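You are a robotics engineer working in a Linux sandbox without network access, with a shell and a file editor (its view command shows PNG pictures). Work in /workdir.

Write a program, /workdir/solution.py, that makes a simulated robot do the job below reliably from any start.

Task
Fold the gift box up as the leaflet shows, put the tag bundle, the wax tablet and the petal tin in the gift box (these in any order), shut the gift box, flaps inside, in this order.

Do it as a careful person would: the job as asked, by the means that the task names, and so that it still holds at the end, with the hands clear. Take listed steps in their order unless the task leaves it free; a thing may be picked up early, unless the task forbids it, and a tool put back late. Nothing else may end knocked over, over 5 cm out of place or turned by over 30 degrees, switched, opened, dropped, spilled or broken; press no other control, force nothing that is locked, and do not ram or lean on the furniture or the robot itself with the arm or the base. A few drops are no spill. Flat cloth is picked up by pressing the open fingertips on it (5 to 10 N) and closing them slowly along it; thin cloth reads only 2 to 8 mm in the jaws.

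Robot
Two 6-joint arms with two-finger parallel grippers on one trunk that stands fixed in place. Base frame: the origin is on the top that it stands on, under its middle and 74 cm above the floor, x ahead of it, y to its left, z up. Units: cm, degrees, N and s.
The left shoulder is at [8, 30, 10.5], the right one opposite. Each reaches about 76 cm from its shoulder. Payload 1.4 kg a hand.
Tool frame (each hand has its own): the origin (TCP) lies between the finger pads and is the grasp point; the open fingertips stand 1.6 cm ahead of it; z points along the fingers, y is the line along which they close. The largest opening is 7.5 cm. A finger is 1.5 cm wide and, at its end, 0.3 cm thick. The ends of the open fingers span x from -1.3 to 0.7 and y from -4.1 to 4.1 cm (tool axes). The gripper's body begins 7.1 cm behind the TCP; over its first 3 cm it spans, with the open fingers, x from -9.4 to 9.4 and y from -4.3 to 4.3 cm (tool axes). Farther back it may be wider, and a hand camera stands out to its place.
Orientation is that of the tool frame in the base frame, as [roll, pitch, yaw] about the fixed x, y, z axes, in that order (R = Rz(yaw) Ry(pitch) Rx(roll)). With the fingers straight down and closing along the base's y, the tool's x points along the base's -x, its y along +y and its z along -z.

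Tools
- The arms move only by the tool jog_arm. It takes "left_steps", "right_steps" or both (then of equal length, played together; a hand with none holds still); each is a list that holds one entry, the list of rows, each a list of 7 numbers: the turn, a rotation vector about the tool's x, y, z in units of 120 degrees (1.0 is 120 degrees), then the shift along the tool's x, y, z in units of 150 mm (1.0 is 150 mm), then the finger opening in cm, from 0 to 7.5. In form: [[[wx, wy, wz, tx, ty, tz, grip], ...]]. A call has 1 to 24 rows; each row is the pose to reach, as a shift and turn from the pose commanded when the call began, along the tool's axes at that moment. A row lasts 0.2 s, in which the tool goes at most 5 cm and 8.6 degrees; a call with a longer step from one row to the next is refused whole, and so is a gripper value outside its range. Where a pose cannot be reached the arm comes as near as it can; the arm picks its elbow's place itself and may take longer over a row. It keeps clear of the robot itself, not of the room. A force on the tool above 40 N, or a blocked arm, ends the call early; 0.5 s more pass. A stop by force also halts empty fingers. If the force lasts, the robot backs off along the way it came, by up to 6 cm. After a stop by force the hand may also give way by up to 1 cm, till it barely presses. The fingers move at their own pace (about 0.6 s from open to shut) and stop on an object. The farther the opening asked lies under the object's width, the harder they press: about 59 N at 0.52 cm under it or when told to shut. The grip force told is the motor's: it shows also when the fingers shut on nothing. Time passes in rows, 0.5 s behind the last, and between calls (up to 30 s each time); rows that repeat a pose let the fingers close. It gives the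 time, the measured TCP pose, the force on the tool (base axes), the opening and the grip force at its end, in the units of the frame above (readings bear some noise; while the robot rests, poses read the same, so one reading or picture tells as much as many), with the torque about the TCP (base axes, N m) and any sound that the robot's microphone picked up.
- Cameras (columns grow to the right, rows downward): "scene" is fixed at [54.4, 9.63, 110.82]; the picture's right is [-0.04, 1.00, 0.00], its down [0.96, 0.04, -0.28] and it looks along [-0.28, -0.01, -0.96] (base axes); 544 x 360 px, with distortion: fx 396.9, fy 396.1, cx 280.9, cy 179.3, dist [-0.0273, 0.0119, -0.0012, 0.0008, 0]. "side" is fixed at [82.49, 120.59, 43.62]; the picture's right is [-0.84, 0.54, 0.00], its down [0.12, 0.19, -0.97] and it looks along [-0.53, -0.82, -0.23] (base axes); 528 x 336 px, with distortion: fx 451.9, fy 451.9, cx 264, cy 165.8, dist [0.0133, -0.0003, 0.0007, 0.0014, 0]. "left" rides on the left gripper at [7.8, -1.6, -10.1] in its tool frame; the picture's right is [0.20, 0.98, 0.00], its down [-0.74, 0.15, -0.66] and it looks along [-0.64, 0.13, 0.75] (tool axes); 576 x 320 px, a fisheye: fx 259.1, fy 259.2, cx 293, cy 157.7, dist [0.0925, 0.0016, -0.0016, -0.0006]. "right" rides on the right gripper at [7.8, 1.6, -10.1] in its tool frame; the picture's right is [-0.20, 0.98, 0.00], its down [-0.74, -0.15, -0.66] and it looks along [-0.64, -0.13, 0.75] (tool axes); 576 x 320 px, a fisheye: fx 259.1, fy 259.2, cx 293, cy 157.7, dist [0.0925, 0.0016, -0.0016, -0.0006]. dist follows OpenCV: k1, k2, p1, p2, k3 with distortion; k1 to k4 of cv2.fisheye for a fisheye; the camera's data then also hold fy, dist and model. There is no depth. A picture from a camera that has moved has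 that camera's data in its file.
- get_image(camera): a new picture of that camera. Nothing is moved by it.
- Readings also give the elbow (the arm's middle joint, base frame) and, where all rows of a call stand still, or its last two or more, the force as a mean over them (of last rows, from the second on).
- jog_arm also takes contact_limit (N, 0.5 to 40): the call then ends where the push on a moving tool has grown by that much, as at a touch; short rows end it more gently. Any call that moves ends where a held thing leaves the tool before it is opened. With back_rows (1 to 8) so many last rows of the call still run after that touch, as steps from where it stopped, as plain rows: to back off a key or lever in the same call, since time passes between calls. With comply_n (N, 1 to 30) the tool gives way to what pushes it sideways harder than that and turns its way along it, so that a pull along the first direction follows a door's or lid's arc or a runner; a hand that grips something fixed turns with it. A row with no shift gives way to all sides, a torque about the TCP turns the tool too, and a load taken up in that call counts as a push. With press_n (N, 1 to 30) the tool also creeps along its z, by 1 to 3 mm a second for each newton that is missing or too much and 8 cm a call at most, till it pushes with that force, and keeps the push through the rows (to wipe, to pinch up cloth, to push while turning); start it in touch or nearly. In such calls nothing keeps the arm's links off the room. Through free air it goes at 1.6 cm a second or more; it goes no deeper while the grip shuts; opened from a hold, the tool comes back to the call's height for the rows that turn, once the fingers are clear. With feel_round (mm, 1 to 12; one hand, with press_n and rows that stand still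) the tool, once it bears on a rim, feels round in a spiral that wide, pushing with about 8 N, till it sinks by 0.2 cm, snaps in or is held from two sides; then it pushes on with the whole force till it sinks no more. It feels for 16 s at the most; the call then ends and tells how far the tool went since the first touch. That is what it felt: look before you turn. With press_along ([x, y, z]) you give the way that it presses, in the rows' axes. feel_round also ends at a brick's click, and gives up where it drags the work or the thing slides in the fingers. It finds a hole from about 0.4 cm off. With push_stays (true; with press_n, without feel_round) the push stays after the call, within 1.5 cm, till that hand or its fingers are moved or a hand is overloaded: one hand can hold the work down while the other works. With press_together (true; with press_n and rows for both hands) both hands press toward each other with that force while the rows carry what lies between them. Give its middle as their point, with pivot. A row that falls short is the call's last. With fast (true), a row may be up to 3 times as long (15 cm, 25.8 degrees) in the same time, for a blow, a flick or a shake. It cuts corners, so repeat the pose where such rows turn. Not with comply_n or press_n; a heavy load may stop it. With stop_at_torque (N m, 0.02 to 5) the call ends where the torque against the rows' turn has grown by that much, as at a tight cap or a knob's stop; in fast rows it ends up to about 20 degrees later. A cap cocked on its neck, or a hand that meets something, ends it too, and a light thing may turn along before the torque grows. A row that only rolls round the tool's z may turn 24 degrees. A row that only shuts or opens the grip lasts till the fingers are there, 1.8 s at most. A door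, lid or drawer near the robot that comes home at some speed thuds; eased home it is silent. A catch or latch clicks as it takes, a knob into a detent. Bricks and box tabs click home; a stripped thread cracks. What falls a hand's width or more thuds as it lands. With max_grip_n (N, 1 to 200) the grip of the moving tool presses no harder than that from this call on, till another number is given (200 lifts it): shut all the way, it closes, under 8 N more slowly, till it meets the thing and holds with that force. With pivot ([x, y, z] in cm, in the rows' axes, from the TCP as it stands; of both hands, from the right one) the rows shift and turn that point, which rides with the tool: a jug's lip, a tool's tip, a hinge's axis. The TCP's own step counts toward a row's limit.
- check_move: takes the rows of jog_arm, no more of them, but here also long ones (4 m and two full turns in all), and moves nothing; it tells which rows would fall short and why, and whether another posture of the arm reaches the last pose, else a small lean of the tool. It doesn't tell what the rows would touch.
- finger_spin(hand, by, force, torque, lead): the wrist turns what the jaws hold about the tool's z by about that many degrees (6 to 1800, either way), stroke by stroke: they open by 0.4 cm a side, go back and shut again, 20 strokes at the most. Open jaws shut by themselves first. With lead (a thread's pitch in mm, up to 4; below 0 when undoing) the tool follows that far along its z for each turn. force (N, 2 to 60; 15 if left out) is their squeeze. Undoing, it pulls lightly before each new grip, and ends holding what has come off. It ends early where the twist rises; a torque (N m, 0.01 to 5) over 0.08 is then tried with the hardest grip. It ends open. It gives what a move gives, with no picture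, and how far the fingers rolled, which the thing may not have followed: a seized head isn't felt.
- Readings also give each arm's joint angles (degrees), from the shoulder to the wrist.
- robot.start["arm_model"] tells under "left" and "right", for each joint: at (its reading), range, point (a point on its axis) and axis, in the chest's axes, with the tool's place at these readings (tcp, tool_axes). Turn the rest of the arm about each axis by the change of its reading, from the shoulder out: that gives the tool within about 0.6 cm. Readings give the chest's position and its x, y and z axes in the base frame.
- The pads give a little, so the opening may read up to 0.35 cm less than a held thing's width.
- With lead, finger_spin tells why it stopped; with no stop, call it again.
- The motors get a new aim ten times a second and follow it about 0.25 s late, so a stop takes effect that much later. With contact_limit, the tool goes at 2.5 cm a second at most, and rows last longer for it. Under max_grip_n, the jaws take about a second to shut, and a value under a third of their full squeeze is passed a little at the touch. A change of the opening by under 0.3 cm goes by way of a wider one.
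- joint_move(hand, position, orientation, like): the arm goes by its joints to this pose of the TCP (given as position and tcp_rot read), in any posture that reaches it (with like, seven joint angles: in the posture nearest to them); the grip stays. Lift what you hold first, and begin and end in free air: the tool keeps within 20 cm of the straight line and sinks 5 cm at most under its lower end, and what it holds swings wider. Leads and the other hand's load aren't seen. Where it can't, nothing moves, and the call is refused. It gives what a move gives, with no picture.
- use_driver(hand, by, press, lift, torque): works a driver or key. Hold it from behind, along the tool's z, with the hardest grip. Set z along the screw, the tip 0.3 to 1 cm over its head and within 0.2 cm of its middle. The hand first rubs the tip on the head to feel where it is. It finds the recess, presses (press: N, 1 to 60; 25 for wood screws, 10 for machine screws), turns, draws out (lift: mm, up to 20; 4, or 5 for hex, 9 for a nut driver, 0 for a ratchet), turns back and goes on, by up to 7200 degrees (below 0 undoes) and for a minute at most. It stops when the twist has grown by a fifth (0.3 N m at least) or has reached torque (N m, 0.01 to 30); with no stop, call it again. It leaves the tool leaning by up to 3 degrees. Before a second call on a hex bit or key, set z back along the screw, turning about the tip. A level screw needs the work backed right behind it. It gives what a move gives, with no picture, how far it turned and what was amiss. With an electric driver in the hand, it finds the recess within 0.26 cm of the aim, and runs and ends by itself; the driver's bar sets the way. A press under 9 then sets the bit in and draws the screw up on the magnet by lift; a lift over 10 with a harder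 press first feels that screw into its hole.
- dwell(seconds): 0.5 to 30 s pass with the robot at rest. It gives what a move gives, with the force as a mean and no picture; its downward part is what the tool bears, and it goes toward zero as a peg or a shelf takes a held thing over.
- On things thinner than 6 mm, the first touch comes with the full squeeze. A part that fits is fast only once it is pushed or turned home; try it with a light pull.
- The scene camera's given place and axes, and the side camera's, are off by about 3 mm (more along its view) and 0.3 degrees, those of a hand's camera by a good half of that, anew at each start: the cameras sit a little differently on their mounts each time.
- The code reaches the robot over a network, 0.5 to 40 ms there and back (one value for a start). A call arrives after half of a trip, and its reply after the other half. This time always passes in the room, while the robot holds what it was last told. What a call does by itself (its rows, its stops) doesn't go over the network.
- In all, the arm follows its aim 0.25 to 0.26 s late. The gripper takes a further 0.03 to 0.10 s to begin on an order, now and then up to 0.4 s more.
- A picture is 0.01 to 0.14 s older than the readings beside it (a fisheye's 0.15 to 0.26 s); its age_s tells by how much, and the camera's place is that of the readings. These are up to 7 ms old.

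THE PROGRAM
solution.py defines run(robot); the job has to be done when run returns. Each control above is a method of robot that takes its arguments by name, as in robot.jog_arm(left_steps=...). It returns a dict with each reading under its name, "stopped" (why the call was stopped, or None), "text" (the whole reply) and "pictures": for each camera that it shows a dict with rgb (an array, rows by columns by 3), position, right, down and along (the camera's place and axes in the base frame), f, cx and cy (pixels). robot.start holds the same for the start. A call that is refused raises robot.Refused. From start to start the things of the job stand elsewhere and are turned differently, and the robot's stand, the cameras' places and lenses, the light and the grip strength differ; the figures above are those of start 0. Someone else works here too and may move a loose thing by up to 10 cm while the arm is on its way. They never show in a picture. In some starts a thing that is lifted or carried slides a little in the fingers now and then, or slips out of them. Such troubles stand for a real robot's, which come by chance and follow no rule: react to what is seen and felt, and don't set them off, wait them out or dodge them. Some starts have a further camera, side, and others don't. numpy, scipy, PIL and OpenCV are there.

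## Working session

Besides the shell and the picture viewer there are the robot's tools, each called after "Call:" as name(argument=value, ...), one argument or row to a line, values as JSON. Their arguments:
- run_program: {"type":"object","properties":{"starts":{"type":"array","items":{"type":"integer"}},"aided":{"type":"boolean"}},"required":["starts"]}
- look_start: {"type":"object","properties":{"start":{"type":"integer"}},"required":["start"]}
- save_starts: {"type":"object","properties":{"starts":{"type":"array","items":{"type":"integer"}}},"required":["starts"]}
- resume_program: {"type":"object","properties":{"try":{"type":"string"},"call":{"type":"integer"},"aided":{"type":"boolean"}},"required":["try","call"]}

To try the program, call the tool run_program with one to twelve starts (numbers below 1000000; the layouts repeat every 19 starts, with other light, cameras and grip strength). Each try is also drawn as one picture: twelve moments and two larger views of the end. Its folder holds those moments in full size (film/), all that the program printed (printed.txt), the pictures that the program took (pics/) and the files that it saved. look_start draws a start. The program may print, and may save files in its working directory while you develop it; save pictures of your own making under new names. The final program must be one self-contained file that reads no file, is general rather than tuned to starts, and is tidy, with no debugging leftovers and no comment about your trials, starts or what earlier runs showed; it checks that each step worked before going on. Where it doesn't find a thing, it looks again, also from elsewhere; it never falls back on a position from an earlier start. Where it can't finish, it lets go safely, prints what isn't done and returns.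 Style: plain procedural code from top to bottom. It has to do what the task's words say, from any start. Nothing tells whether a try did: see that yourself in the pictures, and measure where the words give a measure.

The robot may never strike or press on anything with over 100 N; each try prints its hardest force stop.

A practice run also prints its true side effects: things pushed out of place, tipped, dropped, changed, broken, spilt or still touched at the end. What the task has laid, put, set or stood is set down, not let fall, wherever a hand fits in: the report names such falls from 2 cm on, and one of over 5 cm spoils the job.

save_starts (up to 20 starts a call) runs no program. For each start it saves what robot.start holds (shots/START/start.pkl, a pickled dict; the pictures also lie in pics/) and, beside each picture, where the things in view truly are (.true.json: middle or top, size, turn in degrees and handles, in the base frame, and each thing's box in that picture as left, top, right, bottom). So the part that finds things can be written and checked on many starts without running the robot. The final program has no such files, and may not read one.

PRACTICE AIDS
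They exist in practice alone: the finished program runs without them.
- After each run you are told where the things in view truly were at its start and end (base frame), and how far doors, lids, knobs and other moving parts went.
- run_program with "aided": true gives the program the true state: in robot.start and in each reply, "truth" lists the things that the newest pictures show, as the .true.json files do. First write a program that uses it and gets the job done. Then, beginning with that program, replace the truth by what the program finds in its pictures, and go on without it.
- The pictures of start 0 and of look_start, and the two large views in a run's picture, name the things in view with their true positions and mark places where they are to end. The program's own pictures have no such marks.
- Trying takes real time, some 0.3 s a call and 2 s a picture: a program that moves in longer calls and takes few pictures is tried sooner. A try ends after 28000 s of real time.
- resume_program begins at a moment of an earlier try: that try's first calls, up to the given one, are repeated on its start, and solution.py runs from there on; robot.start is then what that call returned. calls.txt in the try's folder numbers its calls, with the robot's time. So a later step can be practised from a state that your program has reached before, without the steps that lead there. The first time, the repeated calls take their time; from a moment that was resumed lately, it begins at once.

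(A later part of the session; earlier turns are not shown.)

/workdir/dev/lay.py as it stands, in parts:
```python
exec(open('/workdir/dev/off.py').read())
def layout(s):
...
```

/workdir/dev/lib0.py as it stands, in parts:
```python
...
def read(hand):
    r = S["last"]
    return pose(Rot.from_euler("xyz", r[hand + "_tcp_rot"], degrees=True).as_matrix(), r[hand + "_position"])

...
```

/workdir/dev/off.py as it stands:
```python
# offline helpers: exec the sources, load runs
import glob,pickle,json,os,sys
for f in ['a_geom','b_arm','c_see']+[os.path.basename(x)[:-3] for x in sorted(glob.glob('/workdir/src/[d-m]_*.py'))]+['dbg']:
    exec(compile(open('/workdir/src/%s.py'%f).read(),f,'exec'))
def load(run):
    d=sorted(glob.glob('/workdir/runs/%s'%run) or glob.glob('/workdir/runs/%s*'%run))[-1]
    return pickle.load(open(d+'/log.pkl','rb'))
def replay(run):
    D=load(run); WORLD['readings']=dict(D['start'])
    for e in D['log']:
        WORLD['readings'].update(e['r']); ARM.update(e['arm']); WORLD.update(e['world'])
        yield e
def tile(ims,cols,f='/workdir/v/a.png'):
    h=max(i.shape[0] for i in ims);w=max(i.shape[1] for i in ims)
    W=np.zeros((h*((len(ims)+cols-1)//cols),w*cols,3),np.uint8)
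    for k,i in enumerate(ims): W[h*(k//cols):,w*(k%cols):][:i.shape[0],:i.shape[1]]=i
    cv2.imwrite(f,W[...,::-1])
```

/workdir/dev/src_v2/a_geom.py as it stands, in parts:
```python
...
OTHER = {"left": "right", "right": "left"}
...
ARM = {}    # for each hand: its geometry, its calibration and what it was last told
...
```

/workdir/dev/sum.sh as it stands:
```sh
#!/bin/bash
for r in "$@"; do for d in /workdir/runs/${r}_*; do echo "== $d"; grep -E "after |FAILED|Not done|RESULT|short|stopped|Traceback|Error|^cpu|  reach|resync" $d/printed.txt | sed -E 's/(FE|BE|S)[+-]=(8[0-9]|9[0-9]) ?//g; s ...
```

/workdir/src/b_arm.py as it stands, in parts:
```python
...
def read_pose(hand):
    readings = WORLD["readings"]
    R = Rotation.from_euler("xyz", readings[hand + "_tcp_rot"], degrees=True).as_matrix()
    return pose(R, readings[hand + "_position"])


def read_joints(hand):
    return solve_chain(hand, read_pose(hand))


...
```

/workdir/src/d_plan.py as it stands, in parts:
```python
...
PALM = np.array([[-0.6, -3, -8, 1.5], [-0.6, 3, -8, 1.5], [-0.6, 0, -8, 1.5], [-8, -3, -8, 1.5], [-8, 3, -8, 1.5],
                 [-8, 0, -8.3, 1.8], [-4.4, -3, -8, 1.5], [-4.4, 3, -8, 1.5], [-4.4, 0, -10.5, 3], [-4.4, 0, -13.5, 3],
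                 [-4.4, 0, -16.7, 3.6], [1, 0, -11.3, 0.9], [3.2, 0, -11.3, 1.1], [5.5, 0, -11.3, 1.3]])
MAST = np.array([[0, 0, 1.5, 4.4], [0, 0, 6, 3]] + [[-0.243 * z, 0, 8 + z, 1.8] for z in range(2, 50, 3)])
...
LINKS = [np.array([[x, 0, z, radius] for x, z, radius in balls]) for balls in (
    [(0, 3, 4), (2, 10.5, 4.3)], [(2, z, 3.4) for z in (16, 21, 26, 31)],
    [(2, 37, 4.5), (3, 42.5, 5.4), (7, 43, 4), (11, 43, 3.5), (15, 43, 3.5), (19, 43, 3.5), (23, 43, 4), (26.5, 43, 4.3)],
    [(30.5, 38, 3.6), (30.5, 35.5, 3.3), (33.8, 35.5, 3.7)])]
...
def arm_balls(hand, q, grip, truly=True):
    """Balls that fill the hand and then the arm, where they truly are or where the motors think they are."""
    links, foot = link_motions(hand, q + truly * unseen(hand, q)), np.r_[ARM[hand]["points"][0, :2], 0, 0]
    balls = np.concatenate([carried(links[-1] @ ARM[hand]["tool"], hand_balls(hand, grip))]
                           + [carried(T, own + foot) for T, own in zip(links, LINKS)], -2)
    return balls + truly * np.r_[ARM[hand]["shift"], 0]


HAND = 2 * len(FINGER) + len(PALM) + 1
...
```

Call:
run_program(
  starts=[0,2,3,5],
  aided=true,
)

```text
start 0: the program ran to its end; ended at 767 s after 298 calls; force stops 0; side effects: gift box right dust is still touched; gift box left dust is still touched; picture: runs/044_start0/film.png
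truly, at the start (base frame, cm): gift box middle [18.3, 0.5, 0.2], turned 89.0 degrees; tag bundle middle [12.6, -19.4, 0.8], turned -97.0 degrees; gift box inside top [18.2, 0.5, 0.3], turned 89.0 degrees; wax tablet middle [27.2, -32.1, 0.8], turned 33.0 degrees; petal tin middle [31.2, 24.4, 0.9], turned -63.0 degrees; gift box right front ear middle [27.2, 11.7, 0.2], turned to -0.0 degrees (shut 90.0, open 0.0); gift box left front ear middle [26.8, -10.9, 0.2], turned to -0.0 degrees (shut 90.0, open 0.0); gift box right side middle [18.5, 11.8, 0.2], turned to 0.0 degrees (shut 90.0, open 0.0); gift box left side middle [18.1, -10.8, 0.2], turned to 0.0 degrees (shut 90.0, open 0.0); gift box inner wall middle [31.7, 0.3, 0.2], turned to 0.0 degrees (shut 90.0, open 0.0); gift box wall top middle [29.2, 0.3, 0.2], turned to -0.0 degrees (shut 90.0, open 0.0); gift box front wall middle [26.8, 0.4, 0.2], turned to -0.0 degrees (shut 90.0, open 0.0); gift box right back ear middle [10.2, 12.0, 0.2], turned to 0.0 degrees (shut 90.0, open 0.0); gift box left back ear middle [9.8, -10.6, 0.2], turned to 0.0 degrees (shut 90.0, open 0.0); gift box back wall middle [9.9, 0.7, 0.2], turned to -0.0 degrees (shut 90.0, open 0.0); gift box right lid wing middle [1.9, 11.1, 0.2], turned to 0.0 degrees (shut 90.0, open 0.0)
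truly, at the end (base frame, cm): gift box middle [15.7, -5.3, 3.9], turned 116.0 degrees; tag bundle middle [12.6, -19.4, 0.8], turned -97.0 degrees; gift box inside top [15.6, -5.4, 4.1], turned 116.0 degrees; wax tablet middle [27.2, -32.1, 0.8], turned 33.0 degrees; petal tin middle [31.2, 24.4, 0.9], turned -63.0 degrees; gift box left side middle [20.5, -13.7, 3.9], turned to 82.2 degrees (shut 90.0, open 0.0); gift box left front ear middle [24.7, -8.4, 3.0], turned to 83.2 degrees (shut 90.0, open 0.0); gift box left back ear middle [14.4, -14.6, 6.5], turned to 82.1 degrees (shut 90.0, open 0.0); gift box inner wall middle [24.3, -1.8, 7.0], turned to 49.3 degrees (shut 90.0, open 0.0); gift box wall top middle [24.5, -1.2, 4.8], turned to 24.1 degrees (shut 90.0, open 0.0); gift box front wall middle [22.6, -1.7, 3.3], turned to 51.8 degrees (shut 90.0, open 0.0); gift box left lid wing middle [6.4, -22.2, 6.9], turned to 7.3 degrees (shut 90.0, open 0.0); gift box right front ear middle [18.9, 3.6, 6.0], turned to 82.8 degrees (shut 90.0, open 0.0); gift box back wall middle [8.7, -9.3, 6.4], turned to 1.4 degrees (shut 90.0, open 0.0); gift box right side middle [12.4, 3.0, 7.9], turned to 79.6 degrees (shut 90.0, open 0.0); gift box lid middle [2.2, -13.0, 8.8], turned to -0.3 degrees (shut 90.0, open 0.0)
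truly, parts that move: gift box right front ear turns from 90 (shut) to 0 (open) degrees: -0 at the start, -13.1 to 139.4 on the way, 82.8 at the end; gift box left front ear turns from 90 (shut) to 0 (open) degrees: -0 at the start, -9.3 to 140.1 on the way, 83.2 at the end; gift box right side turns from 90 (shut) to 0 (open) degrees: 0 at the start, 0 to 140.6 on the way, 79.6 at the end; gift box left side turns from 90 (shut) to 0 (open) degrees: 0 at the start, 0 to 138.8 on the way, 82.2 at the end; gift box inner wall turns from 90 (shut) to 0 (open) degrees: 0 at the start, 0 to 85.6 on the way, 49.3 at the end; gift box wall top turns from 90 (shut) to 0 (open) degrees: -0 at the start, -0 to 98.6 on the way, 24.1 at the end; gift box front wall turns from 90 (shut) to 0 (open) degrees: -0 at the start, -0.3 to 91.8 on the way, 51.8 at the end; gift box right back ear turns from 90 (shut) to 0 (open) degrees: 0 at the start, -13.1 to 140 on the way, 64.6 at the end
2 -5 22) w4.32
[262]   25: box(0.2 0.0 0.0) tilt3 FE+=86 FE-=86 S+=88 S-=88 WT=36 | r tip(6.3 -2.7 0.8) d(0.4 -0.6 0.4) F(-1 -4 23) w4.32
[263]   26: box(0.2 0.0 0.0) FW=55 | r tip(6.7 -2.2 2.0) d(1.0 -0.2 1.5) F(4 -3 6) w4.32
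[264]   27: box(0.2 0.0 0.0) FE+=88 FE-=88 FW=56 WT=37 | r tip(6.6 -2.2 2.1) d(2.1 -0.2 1.0) F(9 0 4) w4.32
[265]   28: box(0.2 0.0 0.0) FE+=87 FE-=87 FW=55 | r tip(6.7 -2.3 2.0) d(1.3 -0.2 0.9) F(-5 -7 1) w4.32
[266]   29: box(0.2 0.0 0.0) | r tip(6.7 -2.2 2.0) d(1.0 -0.2 0.8) F(-5 -8 2) w4.32
[267]   30: box(0.2 0.0 0.0) | r tip(6.7 -2.2 1.9) d(1.4 -0.2 0.8) F(4 -1 10) w4.32
[268]   31: box(0.2 0.0 -0.2) FW=53 | r tip(6.9 -2.3 2.0) d(0.8 -0.3 0.8) F(-6 -7 2) w4.32
[269]   32: box(0.2 0.0 -0.2) | r tip(6.8 -2.2 2.0) d(1.1 -0.2 0.8) F(3 -1 8) w4.34
[270]   33: box(0.3 0.1 0.2) S+=90 S-=90 | r tip(6.6 -2.4 1.6) d(1.0 -0.3 0.9) F(1 -4 20) w4.34
[271]   34: box(0.3 0.1 0.1) tilt1 WT=39 | r tip(6.5 -2.7 0.9) d(0.7 -0.6 0.4) F(-1 -3 23) w4.34
[272]   35: box(0.3 0.1 0.1) | r tip(6.8 -2.3 1.9) d(1.2 -0.2 1.3) F(6 -1 7) w4.34
[273]   36: box(0.3 0.1 0.1) | r tip(6.8 -2.2 1.9) d(1.2 -0.2 0.6) F(-3 -7 -0) w4.34
[274]   37: tilt11 FE-=86 S+=84 S-=83 FW=68 WT=4 BW=12 | r tip(4.9 -2.4 5.8) d(-0.9 -0.6 -3.2) F(1 1 -13) w4.37
[280] after lock the inner wall: tilt35 FE+=83 FE-=84 BE+=64 BE-=82 S+=80 S-=83 FW=37 WT=18 IW=85 BW=2 LID=1
PLAN lock the inner wall inf
   rehearse [34.1  1.5] 0 [0.7]
PLAN move the box within reach 1.75 | l az39 dip65 cam138 | r az134 dip80 cam-91 | gap 5.3
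   [289] the right upper arm leant on something, up to 9 N; stopped in row 21 (right hand): the held thing left the tool; the commanded pose is now the measured one
PLAN move the box within reach 1.80 | l az76 dip65 cam-104 | r az-169 dip65 cam11 | gap 6.4
   [290] the right upper arm leant on something, up to 18 N
   resync right [-0.38 -0.67 -0.12  0.76  0.03  2.31]
   [291] the right upper arm leant on something, up to 17 N
   [292] the right upper arm leant on something, up to 17 N
   [293] the right upper arm leant on something, up to 7 N
PLAN move the box within reach 15.89 | l az-102 dip65 cam30 | r az83 dip65 cam-145 walls 1.3 itself 0.6 palm 1.5 | gap 0.5
   [296] the right upper arm leant on something, up to 7 N
   resync left [-0.08 -0.06  0.8  -0.2   0.3   0.75]
   [297] the right upper arm leant on something, up to 7 N
   [298] the right upper arm leant on something, up to 17 N
Not done: could not lock the inner wall.
RESULT False
cpu 50 calls 298 time 767

start 2: the program ran to its end; ended at 653 s after 239 calls; force stops 0; side effects: none; picture: runs/044_start2/film.png
truly, at the start (base frame, cm): gift box middle [16.7, 13.4, 0.2], turned 93.0 degrees; tag bundle middle [22.4, -10.7, 0.8], turned -106.0 degrees; gift box inside top [16.6, 13.4, 0.3], turned 93.0 degrees; wax tablet middle [0.9, -9.8, 0.8], turned -106.0 degrees; petal tin middle [17.5, 41.4, 0.9], turned -114.0 degrees; gift box right front ear middle [24.8, 25.1, 0.2], turned to -0.0 degrees (shut 90.0, open 0.0); gift box inner wall middle [30.1, 14.0, 0.2], turned to -0.0 degrees (shut 90.0, open 0.0); gift box wall top middle [27.6, 13.9, 0.2], turned to -0.0 degrees (shut 90.0, open 0.0); gift box front wall middle [25.2, 13.8, 0.2], turned to -0.0 degrees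 (shut 90.0, open 0.0); gift box right side middle [16.2, 24.7, 0.2], turned to 0.0 degrees (shut 90.0, open 0.0); gift box left front ear middle [25.9, 2.5, 0.2], turned to -0.0 degrees (shut 90.0, open 0.0); gift box right back ear middle [7.9, 24.3, 0.2], turned to 0.0 degrees (shut 90.0, open 0.0); gift box left side middle [17.3, 2.1, 0.2], turned to 0.0 degrees (shut 90.0, open 0.0); gift box back wall middle [8.3, 13.0, 0.2], turned to -0.0 degrees (shut 90.0, open 0.0); gift box right lid wing middle [-0.3, 22.9, 0.2], turned to 0.0 degrees (shut 90.0, open 0.0); gift box left back ear middle [8.9, 1.7, 0.2], turned to 0.0 degrees (shut 90.0, open 0.0)
truly, at the end (base frame, cm): gift box middle [28.0, 5.7, 0.2], turned 85.0 degrees; tag bundle middle [23.8, -29.9, 0.8], turned -90.0 degrees; gift box inside top [27.8, 5.7, 0.3], turned 85.0 degrees; wax tablet middle [0.9, -9.8, 0.8], turned -106.0 degrees; petal tin middle [17.5, 41.4, 0.9], turned -114.0 degrees; gift box right front ear middle [34.9, 11.8, 2.6], turned to 81.2 degrees (shut 90.0, open 0.0); gift box right side middle [28.9, 15.0, 2.3], turned to 82.5 degrees (shut 90.0, open 0.0); gift box right back ear middle [22.5, 13.2, 2.6], turned to 83.5 degrees (shut 90.0, open 0.0); gift box wall top middle [38.8, 4.6, 0.1], turned to -0.0 degrees (shut 90.0, open 0.0); gift box front wall middle [36.4, 4.9, 0.2], turned to -0.0 degrees (shut 90.0, open 0.0); gift box inner wall middle [41.3, 4.4, 0.1], turned to -0.0 degrees (shut 90.0, open 0.0); gift box left front ear middle [33.6, -1.7, 2.7], turned to 82.1 degrees (shut 90.0, open 0.0); gift box left side middle [27.1, -3.8, 2.3], turned to 81.7 degrees (shut 90.0, open 0.0); gift box right lid wing middle [12.4, 17.5, 0.2], turned to 0.4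 degrees (shut 90.0, open 0.0); gift box back wall middle [19.6, 6.5, 0.2], turned to -0.1 degrees (shut 90.0, open 0.0); gift box left back ear middle [18.8, -3.0, 2.3], turned to -0.7 degrees (shut 90.0, open 0.0)
truly, parts that move: gift box right front ear turns from 90 (shut) to 0 (open) degrees: -0 at the start, -11.5 to 138.8 on the way, 81.2 at the end; gift box inner wall turns from 90 (shut) to 0 (open) degrees: -0 at the start, -0 to -0 on the way, -0 at the end; gift box wall top turns from 90 (shut) to 0 (open) degrees: -0 at the start, -0 to -0 on the way, -0 at the end; gift box front wall turns from 90 (shut) to 0 (open) degrees: -0 at the start, -0 to 0.1 on the way, -0 at the end; gift box right side turns from 90 (shut) to 0 (open) degrees: 0 at the start, 0 to 139.9 on the way, 82.5 at the end; gift box left front ear turns from 90 (shut) to 0 (open) degrees: -0 at the start, -8.4 to 140 on the way, 82.1 at the end; gift box right back ear turns from 90 (shut) to 0 (open) degrees: 0 at the start, -11.4 to 140.9 on the way, 83.5 at the end; gift box left side turns from 90 (shut) to 0 (open) degrees: 0 at the start, 0 to 138.4 on the way, 81.7 at the end
.20
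[132]   9: BE+=140 S+=82 | l tip(-3.4 7.7 2.5) d(-0.1 0.4 0.0) F(-4 3 -1) w0.21
[134]   12: BE+=85 | l tip(-6.1 6.4 2.7) d(0.1 0.2 0.1) F(5 -4 -1) w0.20
[135]   13: BE+=84 | l tip(-6.1 6.4 2.7) d(0.1 0.2 0.2) F(2 -0 3) w1.99
[136]   14: | l tip(-5.7 8.0 7.0) d(0.3 0.1 0.3) F(-1 -1 -3) w1.99
[142] after turn an ear in: FE+=81 BE+=84 S+=83 S-=82
PLAN turn an ear in 0.54 | r az90 dip82 cam180 | l az-29 dip75 cam151 | gap 6.2
[148]   2: | r tip(8.9 -9.6 2.2) d(-0.2 -0.2 0.0) F(-1 -2 2) w3.99
[149]   3: | r tip(9.0 -9.5 2.2) d(-0.1 -0.1 0.0) F(-4 -3 -0) w0.20
[151]   10: FE-=139 BW=-1 | r tip(3.3 -7.3 2.6) d(-0.2 0.0 0.2) F(2 4 3) w0.20
[153]   13: FE-=82 | r tip(6.3 -6.4 2.7) d(-0.0 -0.1 0.1) F(-6 -5 -1) w0.20
[154]   14: | r tip(6.2 -6.3 2.7) d(-0.1 -0.0 0.1) F(-4 -6 -2) w2.01
[155]   15: | r tip(6.3 -6.8 6.7) d(-0.1 0.1 -0.4) F(-0 1 -2) w2.01
[161] after turn an ear in: FE+=81 FE-=82 BE+=84 S+=82 S-=82 BW=-1
PLAN turn an ear in 0.88 | r az90 dip82 cam-22 | l az-69 dip62 cam30 | gap 5.8
   [168] left hand short: row 13 (row 13: the arm would meet the robot's body; short by 2.3 cm and 5.0 degrees)
   FAILED
   [172] left hand short: row 1 (row 1: the arm would meet the robot's body; short by 1.7 cm and 1.0 degrees)
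   resync left [  0.83   1.15   2.9  -11.51   6.28   4.28]
[181] after turn an ear in: FE+=81 FE-=82 BE+=84 S+=82 S-=82
PLAN turn an ear in 1.03 | r az90 dip82 cam-0 joints 1.1 | l az-65 dip62 cam34 | gap 5.4
   [188] left hand short: row 10 (row 10: the arm would meet the robot's body; short by 1.9 cm and 4.0 degrees)
   FAILED
   [192] left hand short: row 1 (row 1: the arm would meet the robot's body; short by 1.3 cm and 1.0 degrees)
   resync left [ 0.1   0.32  0.78 -4.89  1.49  1.87]
[201] after turn an ear in: FE+=81 FE-=82 BE+=84 S+=82 S-=82
PLAN turn an ear in 1.00 | r az90 dip82 cam-0 joints 1.3 | l az-62 dip62 cam36 | gap 5.2
   [208] left hand short: row 9 (row 9: the arm would meet the robot's body; short by 0.5 cm and 1.0 degrees)
   FAILED
   resync left [ 0.29 -0.04  1.43 -2.08  1.24  1.26]
[220] after turn an ear in: FE+=81 FE-=82 BE+=84 S+=82 S-=82
PLAN turn an ear in 0.99 | r az90 dip82 cam-0 | l az-61 dip62 cam38 | gap 5.0
   [227] left hand short: row 9 (row 9: the arm would meet the robot's body; short by 0.6 cm and 1.0 degrees)
   FAILED
   resync left [ 0.44  0.61  0.95 -2.01  0.74  0.6 ]
[239] after turn an ear in: FE+=81 FE-=82 BE+=84 S+=82 S-=82
Not done: could not turn an ear in.
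RESULT False
cpu 78 calls 239 time 653

start 3: the program ran to its end; ended at 474 s after 138 calls; force stops 0; side effects: none; picture: runs/044_start3/film.png
truly, at the start (base frame, cm): gift box middle [22.0, 4.6, 0.2], turned 158.0 degrees; tag bundle middle [36.6, -23.2, 0.8], turned -82.0 degrees; gift box inside top [21.9, 4.4, 0.3], turned 158.0 degrees; wax tablet middle [38.6, -10.6, 0.8], turned 169.0 degrees; petal tin middle [2.1, 13.9, 0.9], turned 138.0 degrees; gift box inner wall middle [26.9, 17.0, 0.2], turned to -0.0 degrees (shut 90.0, open 0.0); gift box left lid wing middle [25.4, -14.6, 0.2], turned to 0.0 degrees (shut 90.0, open 0.0); gift box wall top middle [26.0, 14.7, 0.2], turned to -0.0 degrees (shut 90.0, open 0.0); gift box left front ear middle [35.6, 8.4, 0.2], turned to -0.0 degrees (shut 90.0, open 0.0); gift box front wall middle [25.1, 12.4, 0.2], turned to -0.0 degrees (shut 90.0, open 0.0); gift box left back ear middle [29.3, -7.3, 0.2], turned to 0.0 degrees (shut 90.0, open 0.0); gift box right front ear middle [14.7, 16.8, 0.2], turned to -0.0 degrees (shut 90.0, open 0.0); gift box lid flap middle [13.1, -17.5, 0.2], turned to 0.0 degrees (shut 90.0, open 0.0); gift box lid middle [15.9, -10.6, 0.2], turned to -0.0 degrees (shut 90.0, open 0.0); gift box left side middle [32.5, 0.4, 0.2], turned to 0.0 degrees (shut 90.0, open 0.0); gift box back wall middle [18.8, -3.2, 0.2], turned to -0.0 degrees (shut 90.0, open 0.0)
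truly, at the end (base frame, cm): gift box middle [28.0, 12.3, 0.2], turned 141.0 degrees; tag bundle middle [36.6, -23.2, 0.8], turned -82.0 degrees; gift box inside top [27.9, 12.2, 0.3], turned 141.0 degrees; wax tablet middle [38.6, -10.6, 0.8], turned 169.0 degrees; petal tin middle [2.1, 13.9, 0.9], turned 138.0 degrees; gift box inner wall middle [36.5, 22.7, 0.1], turned to -0.0 degrees (shut 90.0, open 0.0); gift box wall top middle [34.9, 20.8, 0.1], turned to -0.0 degrees (shut 90.0, open 0.0); gift box right front ear middle [26.1, 25.0, 2.3], turned to -0.6 degrees (shut 90.0, open 0.0); gift box front wall middle [33.4, 18.9, 0.2], turned to -0.1 degrees (shut 90.0, open 0.0); gift box left front ear middle [41.5, 12.5, 1.9], turned to -0.0 degrees (shut 90.0, open 0.0); gift box right side middle [20.7, 18.3, 2.3], turned to 82.5 degrees (shut 90.0, open 0.0); gift box left side middle [36.1, 5.8, 2.0], turned to 56.2 degrees (shut 90.0, open 0.0); gift box left lid wing middle [25.6, -7.1, 0.2], turned to -0.0 degrees (shut 90.0, open 0.0); gift box left back ear middle [30.8, -0.7, 2.0], turned to 1.1 degrees (shut 90.0, open 0.0); gift box right back ear middle [15.4, 11.8, 2.3], turned to -0.6 degrees (shut 90.0, open 0.0); gift box back wall middle [22.7, 5.8, 0.2], turned to 0.2 degrees (shut 90.0, open 0.0)
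truly, parts that move: gift box inner wall turns from 90 (shut) to 0 (open) degrees: -0 at the start, -0 to -0 on the way, -0 at the end; gift box left lid wing turns from 90 (shut) to 0 (open) degrees: 0 at the start, 0 to 0 on the way, -0 at the end; gift box wall top turns from 90 (shut) to 0 (open) degrees: -0 at the start, -0 to -0 on the way, -0 at the end; gift box left front ear turns from 90 (shut) to 0 (open) degrees: -0 at the start, -0 to -0 on the way, -0 at the end; gift box front wall turns from 90 (shut) to 0 (open) degrees: -0 at the start, -0.1 to -0 on the way, -0.1 at the end; gift box left back ear turns from 90 (shut) to 0 (open) degrees: 0 at the start, 0 to 1.5 on the way, 1.1 at the end; gift box right front ear turns from 90 (shut) to 0 (open) degrees: -0 at the start, -9.1 to -0 on the way, -0.6 at the end; gift box lid flap turns from 90 (shut) to 0 (open) degrees: 0 at the start, 0 to 0 on the way, 0 at the end
 -0.2) F(-2 -2 11)
[45]   11: box(9.1 -4.4 -16.7) | l tip(1.1 7.3 5.3) d(0.1 -0.1 -0.0) F(0 -0 -3) | r tip(-1.1 -7.5 4.9) d(0.2 0.0 -0.4) F(-0 0 -3)
[50] after move the box within reach:
PLAN raise a side inf
   rehearse [29.47 11.37] 45 [0.6 0.6 0.1 0.2 0.6 0.8 0.1 0.9 0.4]
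PLAN move the box within reach 0.33 | l az-92 dip80 cam168 | r az-0 dip65 cam132 | gap 6.2
[55]   3: | l tip(-0.9 7.9 0.2) d(0.1 0.4 -0.1) F(2 -0 16) | r tip(-1.5 -7.6 -0.1) d(-0.4 -0.1 -0.4) F(1 0 14)
[56]   7: box(0.1 -0.0 -1.1) | l tip(-0.7 7.9 0.2) d(-0.4 0.3 -0.1) F(-7 3 10) | r tip(-1.7 -7.2 -0.1) d(0.2 0.2 -0.3) F(9 -2 9)
[57]   8: box(-0.2 -0.1 -4.1) | l tip(-0.7 7.8 0.2) d(-0.3 0.3 -0.1) F(-6 -2 5) | r tip(-1.6 -7.6 -0.0) d(-0.4 -0.1 -0.3) F(3 1 6)
[58]   11: box(-0.3 -0.1 -4.2) | l tip(-0.3 7.4 5.3) d(0.0 -0.2 0.0) F(0 -0 -3) | r tip(-0.8 -7.2 5.1) d(0.3 0.2 -0.2) F(-0 -0 -2)
[63] after move the box within reach:
PLAN raise a side 2.12 | l az-90 dip52 cam180 joints 0.5 table 0.8 itself 0.3 | r az9 dip62 cam-171 | gap 9.5
[70]   10: box(0.1 -0.3 -1.1) FE+=-4 BE+=-4 BE-=2 S+=137 | l tip(4.0 7.4 1.6) d(-0.2 0.4 -0.5) F(1 7 11)
[72]   14: box(0.2 -0.4 -1.7) FE+=-1 BE+=-1 S+=83 | l tip(4.4 11.8 7.1) d(0.6 -0.1 0.1) F(-0 -2 -3)
[78] after raise a side: BE-=1 S+=83
PLAN raise a side 1.85 | r az50 dip45 cam163 table 1.1 things 1.1 | l az-132 dip75 cam48 | gap 5.5
[85]   10: S-=76 | r tip(4.3 -9.2 0.1) d(0.0 -2.5 -2.0) F(3 -10 4)
[87]   14: box(0.0 0.5 1.3) S-=45 | r tip(4.3 -12.3 6.1) d(0.1 -0.3 -0.9) F(-0 0 -4)
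[93] after raise a side: BE-=1 S+=83 S-=45
PLAN raise a side 1.75 | r az50 dip45 cam163 table 1.2 things 1.4 | l az-133 dip75 cam47 | gap 5.4
[100]   10: S-=78 | r tip(4.0 -9.2 -0.1) d(-0.3 -2.4 -2.2) F(3 -9 4)
[102]   14: box(-0.1 0.6 1.2) S-=47 | r tip(4.5 -12.5 6.5) d(0.3 -0.4 -0.5) F(-1 1 -3)
[108] after raise a side: BE-=1 S+=83 S-=47
PLAN raise a side 1.68 | r az50 dip45 cam163 table 1.2 | l az-135 dip75 cam45 | gap 5.4
[115]   10: S-=77 | r tip(4.1 -9.1 -0.1) d(-0.2 -2.4 -2.2) F(3 -8 3)
[117]   14: box(-0.1 0.6 0.9) S-=52 | r tip(4.4 -12.3 6.3) d(0.1 -0.2 -0.6) F(-0 1 -3)
[123] after raise a side: BE-=1 S+=82 S-=52
PLAN raise a side 1.62 | r az50 dip45 cam163 table 1.2 | l az-137 dip75 cam43 | gap 5.4
[130]   10: S-=103 | r tip(4.5 -9.0 0.8) d(0.1 -2.3 -1.3) F(3 -11 6)
[132]   14: box(0.1 0.6 1.9) S-=56 | r tip(4.0 -12.4 6.5) d(0.1 -0.2 -0.5) F(-0 1 -3)
[138] after raise a side: BE-=1 S+=82 S-=56
Not done: could not raise a side.
RESULT False
cpu 35 calls 138 time 474

start 5: the program ran to its end; ended at 655 s after 237 calls; force stops 0; side effects: none; picture: runs/044_start5/film.png
truly, at the start (base frame, cm): gift box middle [18.8, 7.8, 0.2], turned 93.0 degrees; tag bundle middle [0.9, -14.5, 0.8], turned -157.0 degrees; gift box inside top [18.6, 7.8, 0.3], turned 93.0 degrees; wax tablet middle [25.7, -12.2, 0.8], turned 90.0 degrees; petal tin middle [24.8, 28.4, 0.9], turned 87.0 degrees; gift box right front ear middle [26.9, 19.4, 0.2], turned to -0.0 degrees (shut 90.0, open 0.0); gift box inner wall middle [32.1, 8.3, 0.2], turned to -0.0 degrees (shut 90.0, open 0.0); gift box wall top middle [29.7, 8.2, 0.2], turned to -0.0 degrees (shut 90.0, open 0.0); gift box right side middle [18.3, 19.1, 0.2], turned to 0.0 degrees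 (shut 90.0, open 0.0); gift box front wall middle [27.2, 8.1, 0.2], turned to -0.0 degrees (shut 90.0, open 0.0); gift box left front ear middle [27.9, -3.1, 0.2], turned to -0.0 degrees (shut 90.0, open 0.0); gift box right back ear middle [9.9, 18.7, 0.2], turned to 0.0 degrees (shut 90.0, open 0.0); gift box left side middle [19.3, -3.5, 0.2], turned to 0.0 degrees (shut 90.0, open 0.0); gift box back wall middle [10.3, 7.4, 0.2], turned to -0.0 degrees (shut 90.0, open 0.0); gift box left back ear middle [10.9, -3.9, 0.2], turned to 0.0 degrees (shut 90.0, open 0.0); gift box right lid wing middle [1.7, 17.3, 0.2], turned to 0.0 degrees (shut 90.0, open 0.0)
truly, at the end (base frame, cm): gift box middle [27.0, 5.4, 0.2], turned 84.0 degrees; tag bundle middle [0.9, -14.5, 0.8], turned -157.0 degrees; gift box inside top [26.8, 5.4, 0.3], turned 84.0 degrees; wax tablet middle [24.1, -30.0, 0.8], turned 90.0 degrees; petal tin middle [24.8, 28.4, 0.9], turned 87.0 degrees; gift box right front ear middle [34.0, 11.5, 2.7], turned to 82.3 degrees (shut 90.0, open 0.0); gift box right side middle [28.0, 14.8, 2.3], turned to 81.8 degrees (shut 90.0, open 0.0); gift box right back ear middle [21.5, 13.1, 2.6], turned to 82.3 degrees (shut 90.0, open 0.0); gift box wall top middle [37.9, 4.3, 0.1], turned to -0.0 degrees (shut 90.0, open 0.0); gift box front wall middle [35.4, 4.6, 0.1], turned to -0.2 degrees (shut 90.0, open 0.0); gift box inner wall middle [40.3, 4.0, 0.1], turned to -0.0 degrees (shut 90.0, open 0.0); gift box left front ear middle [32.6, -2.0, 2.7], turned to 82.4 degrees (shut 90.0, open 0.0); gift box left side middle [26.0, -4.0, 2.3], turned to 81.0 degrees (shut 90.0, open 0.0); gift box right lid wing middle [11.6, 17.3, 0.2], turned to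 0.5 degrees (shut 90.0, open 0.0); gift box back wall middle [18.6, 6.3, 0.2], turned to -0.1 degrees (shut 90.0, open 0.0); gift box left back ear middle [17.7, -3.2, 2.3], turned to -0.9 degrees (shut 90.0, open 0.0)
truly, parts that move: gift box right front ear turns from 90 (shut) to 0 (open) degrees: -0 at the start, -9.6 to 140 on the way, 82.3 at the end; gift box inner wall turns from 90 (shut) to 0 (open) degrees: -0 at the start, -0 to -0 on the way, -0 at the end; gift box wall top turns from 90 (shut) to 0 (open) degrees: -0 at the start, -0 to -0 on the way, -0 at the end; gift box right side turns from 90 (shut) to 0 (open) degrees: 0 at the start, 0 to 139 on the way, 81.8 at the end; gift box front wall turns from 90 (shut) to 0 (open) degrees: -0 at the start, -0.2 to -0 on the way, -0.2 at the end; gift box left front ear turns from 90 (shut) to 0 (open) degrees: -0 at the start, -4.1 to 140.2 on the way, 82.4 at the end; gift box right back ear turns from 90 (shut) to 0 (open) degrees: 0 at the start, -9.6 to 140.1 on the way, 82.3 at the end; gift box left side turns from 90 (shut) to 0 (open) degrees: 0 at the start, 0 to 136.4 on the way, 81 at the end
) F(-2 4 -3) w0.16
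[132]   12: box(-0.1 0.1 0.8) BE+=83 | l tip(-6.2 5.9 2.5) d(-0.1 -0.4 -0.1) F(4 -4 -1) w0.16
[133]   13: box(-0.1 0.1 0.8) BE+=82 | l tip(-6.2 6.5 2.5) d(-0.1 0.2 -0.1) F(-0 -1 -3) w1.99
[134]   14: box(-0.1 0.1 0.8) | l tip(-5.9 8.0 6.7) d(0.0 -0.0 -0.0) F(-2 -1 -4) w1.99
[140] after turn an ear in: FE+=82 BE+=82 BE-=-1 S+=82 S-=81
PLAN turn an ear in 0.46 | r az90 dip81 cam180 | l az-34 dip75 cam146 | gap 6.2
[146]   2: | r tip(9.0 -9.4 2.2) d(-0.1 0.0 0.0) F(2 -2 3) w3.98
[147]   3: | r tip(9.1 -9.6 2.1) d(0.0 -0.1 -0.0) F(1 0 5) w0.17
[149]   10: FE-=140 | r tip(3.4 -7.3 2.8) d(-0.1 0.2 0.3) F(4 3 4) w0.20
[151]   13: FE-=83 | r tip(6.3 -6.4 2.8) d(-0.0 -0.0 0.1) F(-5 -5 -2) w0.20
[152]   14: FE-=82 | r tip(6.3 -6.4 2.8) d(-0.0 -0.1 0.1) F(-6 -5 -1) w2.00
[153]   15: | r tip(6.2 -7.1 6.6) d(-0.1 -0.0 -0.5) F(-0 0 -2) w2.00
[159] after turn an ear in: FE+=82 FE-=82 BE+=82 S+=82 S-=81
PLAN turn an ear in 1.12 | r az90 dip81 cam-22 | l az-74 dip62 cam-1 | gap 5.5
   [166] left hand short: row 11 (row 11: the arm would meet the robot's body; short by 0.7 cm and 2.0 degrees)
   FAILED
   [170] left hand short: row 1 (row 1: the arm would meet the robot's body; short by 1.5 cm and 2.0 degrees)
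   resync left [  0.23   0.44   1.38 -10.23   3.65   3.93]
[179] after turn an ear in: FE+=82 FE-=82 BE+=82 S+=82 S-=81
PLAN turn an ear in 1.74 | r az90 dip81 cam-0 joints 0.8 walls 0.4 | l az-70 dip75 cam1 | gap 3.9
   resync left [ 0.25 -0.69  0.34  1.23  0.15 -0.28]
   [187] left hand short: row 13 (row 13: the arm would meet the robot's body; short by 1.8 cm and 4.0 degrees)
   FAILED
   [191] left hand short: row 1 (row 1: the arm would meet the robot's body; short by 1.6 cm and 1.0 degrees)
   resync left [  0.77   1.11   2.45 -10.34   5.89   3.65]
[200] after turn an ear in: FE+=82 FE-=82 BE+=82 S+=82 S-=81
PLAN turn an ear in 1.01 | r az90 dip81 cam-0 | l az-67 dip62 cam32 | gap 5.1
   [207] left hand short: row 9 (row 9: the arm would meet the robot's body; short by 0.5 cm and 1.0 degrees)
   FAILED
   resync left [ 0.38  0.42  1.23 -3.44  0.94  1.34]
[219] after turn an ear in: FE+=82 FE-=82 BE+=82 S+=82 S-=81
PLAN turn an ear in 1.00 | r az90 dip81 cam-0 | l az-64 dip62 cam34 | gap 4.8
   [226] left hand short: row 9 (row 9: the arm would meet the robot's body; short by 0.5 cm and 1.0 degrees)
   FAILED
[237] after turn an ear in: FE+=82 FE-=82 BE+=82 S+=82 S-=81
Not done: could not turn an ear in.
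RESULT False
cpu 80 calls 237 time 655
```

```bash
cd /workdir; W=90 dev/sum.sh 044
```

```text
== /workdir/runs/044_start0
   resync left [ 0.6  -0.1   0.66  0.16  1.63 -0.22]
   resync left [-0.46  0.12 -0.67 -0.08 -1.27  0.02]
[54] move:
[69] raise a side: 
[84] raise a side: 
[103] turn an ear in: 
[123] turn an ear in: 
[142] turn an ear in: 
[170] turn an ear in: 
[190] raise the front wall: FW=52 WT=1 IW=1
[213] crease the front wall's top: FW=52 WT=47 IW=2
   [225] stopped in row 1 (right hand): the held thing left the tool; the commanded pose i
   FAILED
   resync left [ -0.24  -1.55  -9.46   3.24 -18.92   0.27]
[235] lock the inner wall: FW=53 WT=56 IW=26
[280] lock the inner wall: tilt35 BE+=64 FW=37 WT=18 IW=85 BW=2 LID=1
   [289] the right upper arm leant on something, up to 9 N; stopped in row 21 (right hand)
   resync right [-0.38 -0.67 -0.12  0.76  0.03  2.31]
   resync left [-0.08 -0.06  0.8  -0.2   0.3   0.75]
Not done: could not lock the inner wall.
RESULT False
cpu 50 calls 298 time 767
== /workdir/runs/044_start2
   [9] left hand short: row 7 (row 7: the arm would meet the robot's body; short by 0.7 cm
   resync left [ 0.28 -0.7   0.54  1.59  1.61  0.65]
[44] move the tag bundle aside:
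[60] move:
[75] raise a side: 
[88] move: 
[103] raise a side: 
[122] turn an ear in: 
[142] turn an ear in: 
[161] turn an ear in: BW=-1
   [168] left hand short: row 13 (row 13: the arm would meet the robot's body; short by 2.
   FAILED
   [172] left hand short: row 1 (row 1: the arm would meet the robot's body; short by 1.7 
   resync left [  0.83   1.15   2.9  -11.51   6.28   4.28]
[181] turn an ear in: 
   [188] left hand short: row 10 (row 10: the arm would meet the robot's body; short by 1.
   FAILED
   [192] left hand short: row 1 (row 1: the arm would meet the robot's body; short by 1.3 
   resync left [ 0.1   0.32  0.78 -4.89  1.49  1.87]
[201] turn an ear in: 
   [208] left hand short: row 9 (row 9: the arm would meet the robot's body; short by 0.5 
   FAILED
   resync left [ 0.29 -0.04  1.43 -2.08  1.24  1.26]
[220] turn an ear in: 
   [227] left hand short: row 9 (row 9: the arm would meet the robot's body; short by 0.6 
   FAILED
   resync left [ 0.44  0.61  0.95 -2.01  0.74  0.6 ]
[239] turn an ear in: 
Not done: could not turn an ear in.
RESULT False
cpu 78 calls 239 time 653
== /workdir/runs/044_start3
[50] move:
[63] move:
[78] raise a side: BE-=1 
[93] raise a side: BE-=1 S-=45
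[108] raise a side: BE-=1 S-=47
[123] raise a side: BE-=1 S-=52
[138] raise a side: BE-=1 S-=56
Not done: could not raise a side.
RESULT False
cpu 35 calls 138 time 474
== /workdir/runs/044_start5
[45] move the wax tablet aside:
[58] move: BE-=1
[71] move: BE-=1
[86] raise a side: BE-=1 
[101] raise a side: FE-=-1 BE-=-1 
[120] turn an ear in: FE-=-1 BE-=-1 
[140] turn an ear in: BE-=-1 
[159] turn an ear in: 
   [166] left hand short: row 11 (row 11: the arm would meet the robot's body; short by 0.
   FAILED
   [170] left hand short: row 1 (row 1: the arm would meet the robot's body; short by 1.5 
   resync left [  0.23   0.44   1.38 -10.23   3.65   3.93]
[179] turn an ear in: 
   resync left [ 0.25 -0.69  0.34  1.23  0.15 -0.28]
   [187] left hand short: row 13 (row 13: the arm would meet the robot's body; short by 1.
   FAILED
   [191] left hand short: row 1 (row 1: the arm would meet the robot's body; short by 1.6 
   resync left [  0.77   1.11   2.45 -10.34   5.89   3.65]
[200] turn an ear in: 
   [207] left hand short: row 9 (row 9: the arm would meet the robot's body; short by 0.5 
   FAILED
   resync left [ 0.38  0.42  1.23 -3.44  0.94  1.34]
[219] turn an ear in: 
   [226] left hand short: row 9 (row 9: the arm would meet the robot's body; short by 0.5 
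   FAILED
[237] turn an ear in: 
Not done: could not turn an ear in.
RESULT False
cpu 80 calls 237 time 655
```

```bash
cd /workdir && cat > dev/t.py <<'E'
exec(open('/workdir/dev/off.py').read())
names=['f%d'%(i//2) for i in range(18)]+['p%d'%i for i in range(len(PALM))]+['cam']+['L%d.%d'%(i,j) for i,l in enumerate(LINKS) for j in range(len(l))]
for run in ('044_start2','044_start5','041'):
  for e in replay(run):
    t=e['r']['text']
    if "meet the robot" in t:
        h='left' if 'left hand' in t else 'right'; o=OTHER[h]
        q=read_joints(h); b=arm_balls(h,q,ARM[h]['grip'],False); ob=arm_balls(o,read_joints(o),ARM[o]['grip'],False)
        def g(a,b,na,nb):
            D=cdist(a[:,:3],b[:,:3])-a[:,3:]-b[:,3]; i,j=np.unravel_index(D.argmin(),D.shape); return '%s-%s %.1f'%(na[i],nb[j],D.min())
        print(run[-6:],e['n'],h,q.round(0),read_pose(h)[:3,3],'mast',g(b,MAST,names,range(99)),'own',g(b[:HAND],b[HAND:HAND+11],names,names[HAND:]),g(b[-4:],b[HAND:HAND+6],names[-4:],names[HAND:]),'other',g(b,ob,names,names))
print(ARM['left']['range'])
E
python3 dev/t.py; grep -n -A32 "PLAN lock" runs/044_start0/printed.txt | head -50 | cut -c1-170
```

```text
start2 9 left [ 83. -57. 143.  63.  86. -68.] [10.68 15.45 11.  ] mast f7-5 11.3 own f4-L0.1 1.9 L2.7-L1.1 12.0 other f0-L0.1 37.3
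start2 168 left [ 87. -26. 155.  26.  98. -60.] [13.3   9.12  1.59] mast f7-1 4.6 own p10-L0.1 7.8 L2.7-L1.0 8.2 other L3.2-p3 7.3
start2 172 left [ 87. -27. 155.  26.  98. -60.] [13.3   9.14  1.58] mast f7-1 4.6 own p10-L0.1 7.8 L2.7-L1.0 8.2 other L3.2-f7 7.7
start2 188 left [ 90. -38. 159.  34. 101. -55.] [12.78 12.62  1.91] mast f7-1 7.0 own p10-L0.1 4.9 L2.7-L1.0 6.7 other L3.2-L3.2 8.3
start2 192 left [ 90. -38. 159.  33. 101. -55.] [12.81 12.54  1.97] mast f7-1 7.0 own p10-L0.1 5.0 L2.7-L1.0 6.7 other L3.2-p3 9.5
start2 208 left [ 91. -41. 160.  36. 102. -53.] [12.49 13.25  2.02] mast f7-1 7.5 own p10-L0.1 4.4 L2.7-L1.0 6.5 other L3.2-L3.2 8.3
start2 227 left [ 91. -42. 160.  37. 102. -53.] [12.58 13.61  2.11] mast f7-1 7.8 own p10-L0.1 4.2 L2.7-L1.0 6.5 other L3.2-L3.2 8.0
start5 166 left [ 90. -28. 158.  24.  98. -93.] [12.74  7.42  1.84] mast p4-1 4.8 own p10-L0.1 6.5 L2.7-L1.0 7.0 other L3.2-p3 8.4
start5 170 left [ 90. -29. 158.  24.  98. -93.] [12.88  7.49  1.85] mast p4-1 5.0 own p10-L0.1 6.5 L2.7-L1.0 7.0 other L3.2-f7 9.3
start5 187 left [ 88. -22. 150.  40.  94. -93.] [12.34  9.76  1.67] mast p4-1 5.4 own p6-L0.1 8.0 L2.7-L1.1 10.0 other L3.2-p3 6.3
start5 191 left [ 88. -22. 150.  40.  94. -93.] [12.34  9.61  1.79] mast p4-1 5.4 own p6-L0.1 8.1 L2.7-L1.1 10.1 other L3.2-f7 7.6
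start5 207 left [ 93. -39. 159.  34. 101. -59.] [12.12 12.3   2.04] mast f7-1 7.0 own p10-L0.1 4.7 L2.7-L1.0 6.7 other L3.2-L3.2 7.9
start5 226 left [ 94. -42. 160.  37. 101. -57.] [11.78 13.16  2.07] mast f7-1 7.7 own p10-L0.1 4.1 L2.7-L1.0 6.4 other L3.2-L3.2 7.6
041 596 right [ -7. -44. 152.  62.  58.  22.] [ 15.61 -20.92   6.54] mast cam-4 19.7 own p0-L0.1 0.3 L3.1-L0.1 8.4 other f0-f0 6.4
041 600 right [ -7. -44. 152.  62.  58.  22.] [ 15.6  -20.94   6.58] mast cam-4 19.7 own p0-L0.1 0.3 L3.1-L0.1 8.4 other f0-f0 10.1
[[-148.  173.]
 [ -88.  118.]
 [   2.  175.]
 [ -88.   88.]
 [   2.  178.]
 [-118.  118.]]
78:PLAN lock the inner wall 2.55 | r az90 dip66 cam-90 joints 1.1 palm 0.2 fingers 1.3 | l az-4 dip50 cam94 | gap 2.8
79-[219]   4: FE+=91 FE-=91 FW=85 WT=56 IW=2 | r tip(6.5 -2.1 6.5) d(-0.3 -0.0 -0.2) F(9 3 4) w4.95
80-[220]   5: FE+=101 FE-=101 S-=81 FW=92 IW=8 | r tip(5.5 -2.1 5.9) d(0.1 -0.0 -0.1) F(8 2 3) w4.94
81-[221]   6: S+=82 IW=18 | r tip(5.4 -2.1 5.4) d(0.3 -0.1 0.5) F(7 1 9) w4.95
82-[222]   7: FE+=93 FE-=94 S+=90 S-=91 FW=91 WT=98 | r tip(4.9 -2.3 2.6) d(-0.1 -0.3 -1.2) F(1 -1 7) w4.64
83-[223]   8: IW=25 | r tip(4.4 -2.2 2.2) d(-0.4 -0.2 -0.6) F(5 3 8) w3.75
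84-[224]   9: FE+=92 FE-=92 IW=42 | r tip(5.0 -2.4 1.7) d(-0.0 -0.4 -0.2) F(-1 -1 7) w2.82
85-   [225] stopped in row 1 (right hand): the held thing left the tool; the commanded pose is now the measured one
86-[225]   10: IW=52 | r tip(5.3 -2.2 1.8) d(0.0 0.0 0.0) F(0 1 2) w2.34
87-   FAILED
88-   resync left [ -0.24  -1.55  -9.46   3.24 -18.92   0.27]
89-[235] after lock the inner wall: FE+=83 FE-=84 BE+=83 BE-=82 S+=84 S-=83 FW=53 WT=56 IW=26
90:PLAN lock the inner wall 2.13 | r az90 dip54 cam-90 palm 0.5 fingers 1.2 | l az-32 dip62 cam-164 | gap 2.7
91-[241]   4: FE+=95 FE-=96 S+=83 S-=82 FW=90 WT=53 | r tip(2.6 -2.2 2.7) d(-0.4 -0.2 -0.7) F(10 4 -1) w7.24
92-[242]   5: box(-0.1 -0.1 -0.8) | r tip(3.1 -2.3 3.1) d(-0.4 -0.4 -0.8) F(2 2 -6) w6.44
93-[243]   6: box(-0.2 -0.2 -1.3) FE+=86 FE-=86 FW=71 IW=48 | r tip(5.5 -2.6 2.7) d(0.3 -0.8 -1.1) F(-4 -3 0) w4.74
94-[244]   7: box(-0.2 -0.2 -1.3) FE+=85 FE-=84 FW=64 WT=29 IW=83 | r tip(5.9 -2.3 2.4) d(0.9 -0.6 -0.4) F(7 -1 8) w4.38
95-[245]   8: box(-0.2 -0.2 -1.3) | r tip(6.0 -2.4 2.3) d(0.7 -0.7 0.4) F(2 -2 10) w4.38
96-[246]   9: box(-0.2 -0.2 -1.3) | r tip(6.0 -2.3 2.3) d(0.4 -0.6 1.0) F(3 -4 12) w4.38
97-[247]   10: box(-0.2 -0.1 -1.1) | r tip(6.0 -2.2 2.3) d(0.2 -0.5 1.2) F(-0 -9 12) w4.38
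98-[248]   11: box(-0.1 -0.1 -1.1) S-=83 FW=62 IW=84 | r tip(6.3 -2.4 2.3) d(0.3 -0.7 1.1) F(-6 -7 6) w4.37
99-[249]   12: box(-0.1 -0.1 -1.1) | r tip(6.1 -2.3 2.3) d(0.5 -0.5 1.1) F(3 -3 12) w4.37
100-[250]   13: box(-0.1 -0.1 -0.8) | r tip(6.3 -2.3 2.3) d(-0.1 -0.5 1.1) F(-8 -8 5) w4.37
101-[251]   14: box(-0.0 -0.1 -0.7) | r tip(6.2 -2.3 2.3) d(0.3 -0.4 1.1) F(1 -4 9) w4.37
102-[252]   15: S+=84 S-=84 IW=85 | r tip(6.1 -2.4 1.9) d(0.2 -0.6 1.3) F(1 -6 23) w4.36
103-[253]   16: tilt1 FW=61 WT=30 | r tip(6.0 -2.7 1.2) d(-0.1 -0.8 0.7) F(-3 -5 25) w4.36
104-[254]   17: S+=85 S-=85 FW=60 WT=31 | r tip(6.3 -2.2 2.3) d(0.5 -0.3 1.7) F(1 -4 8) w4.36
105-[255]   18: FE-=85 S+=86 S-=86 WT=33 | r tip(6.3 -2.2 2.3) d(1.7 -0.3 1.2) F(7 -3 6) w4.36
106-[256]   19: | r tip(6.4 -2.3 2.2) d(0.9 -0.3 1.1) F(-5 -8 4) w4.34
107-[257]   20: FW=58 | r tip(6.4 -2.3 2.2) d(0.6 -0.3 1.0) F(-6 -8 4) w4.34
108-[258]   21: | r tip(6.4 -2.3 2.2) d(1.0 -0.3 1.0) F(3 -2 10) w4.34
109-[259]   22: box(0.1 0.0 -0.2) FW=57 | r tip(6.7 -2.5 2.2) d(0.5 -0.5 1.0) F(-8 -7 5) w4.34
110-[260]   23: box(0.1 0.0 -0.2) | r tip(6.5 -2.3 2.1) d(0.7 -0.3 0.9) F(4 -2 11) w4.34
111-[261]   24: box(0.1 0.0 -0.2) S+=87 S-=87 WT=34 | r tip(6.4 -2.4 1.8) d(0.7 -0.4 1.1) F(2 -5 22) w4.32
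112-[262]   25: box(0.2 0.0 0.0) tilt3 FE+=86 FE-=86 S+=88 S-=88 WT=36 | r tip(6.3 -2.7 0.8) d(0.4 -0.6 0.4) F(-1 -4 23) w4.32
113-[263]   26: box(0.2 0.0 0.0) FW=55 | r tip(6.7 -2.2 2.0) d(1.0 -0.2 1.5) F(4 -3 6) w4.32
114-[264]   27: box(0.2 0.0 0.0) FE+=88 FE-=88 FW=56 WT=37 | r tip(6.6 -2.2 2.1) d(2.1 -0.2 1.0) F(9 0 4) w4.32
115-[265]   28: box(0.2 0.0 0.0) FE+=87 FE-=87 FW=55 | r tip(6.7 -2.3 2.0) d(1.3 -0.2 0.9) F(-5 -7 1) w4.32
116-[266]   29: box(0.2 0.0 0.0) | r tip(6.7 -2.2 2.0) d(1.0 -0.2 0.8) F(-5 -8 2) w4.32
117-[267]   30: box(0.2 0.0 0.0) | r tip(6.7 -2.2 1.9) d(1.4 -0.2 0.8) F(4 -1 10) w4.32
118-[268]   31: box(0.2 0.0 -0.2) FW=53 | r tip(6.9 -2.3 2.0) d(0.8 -0.3 0.8) F(-6 -7 2) w4.32
119-[269]   32: box(0.2 0.0 -0.2) | r tip(6.8 -2.2 2.0) d(1.1 -0.2 0.8) F(3 -1 8) w4.34
120-[270]   33: box(0.3 0.1 0.2) S+=90 S-=90 | r tip(6.6 -2.4 1.6) d(1.0 -0.3 0.9) F(1 -4 20) w4.34
121-[271]   34: box(0.3 0.1 0.1) tilt1 WT=39 | r tip(6.5 -2.7 0.9) d(0.7 -0.6 0.4) F(-1 -3 23) w4.34
122-[272]   35: box(0.3 0.1 0.1) | r tip(6.8 -2.3 1.9) d(1.2 -0.2 1.3) F(6 -1 7) w4.34
--
126:PLAN lock the inner wall inf
127-   rehearse [34.1  1.5] 0 [0.7]
128-PLAN move the box within reach 1.75 | l az39 dip65 cam138 | r az134 dip80 cam-91 | gap 5.3
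129-   [289] the right upper arm leant on something, up to 9 N; stopped in row 21 (right hand): the held thing left the tool; the commanded pose is now the measured one
```

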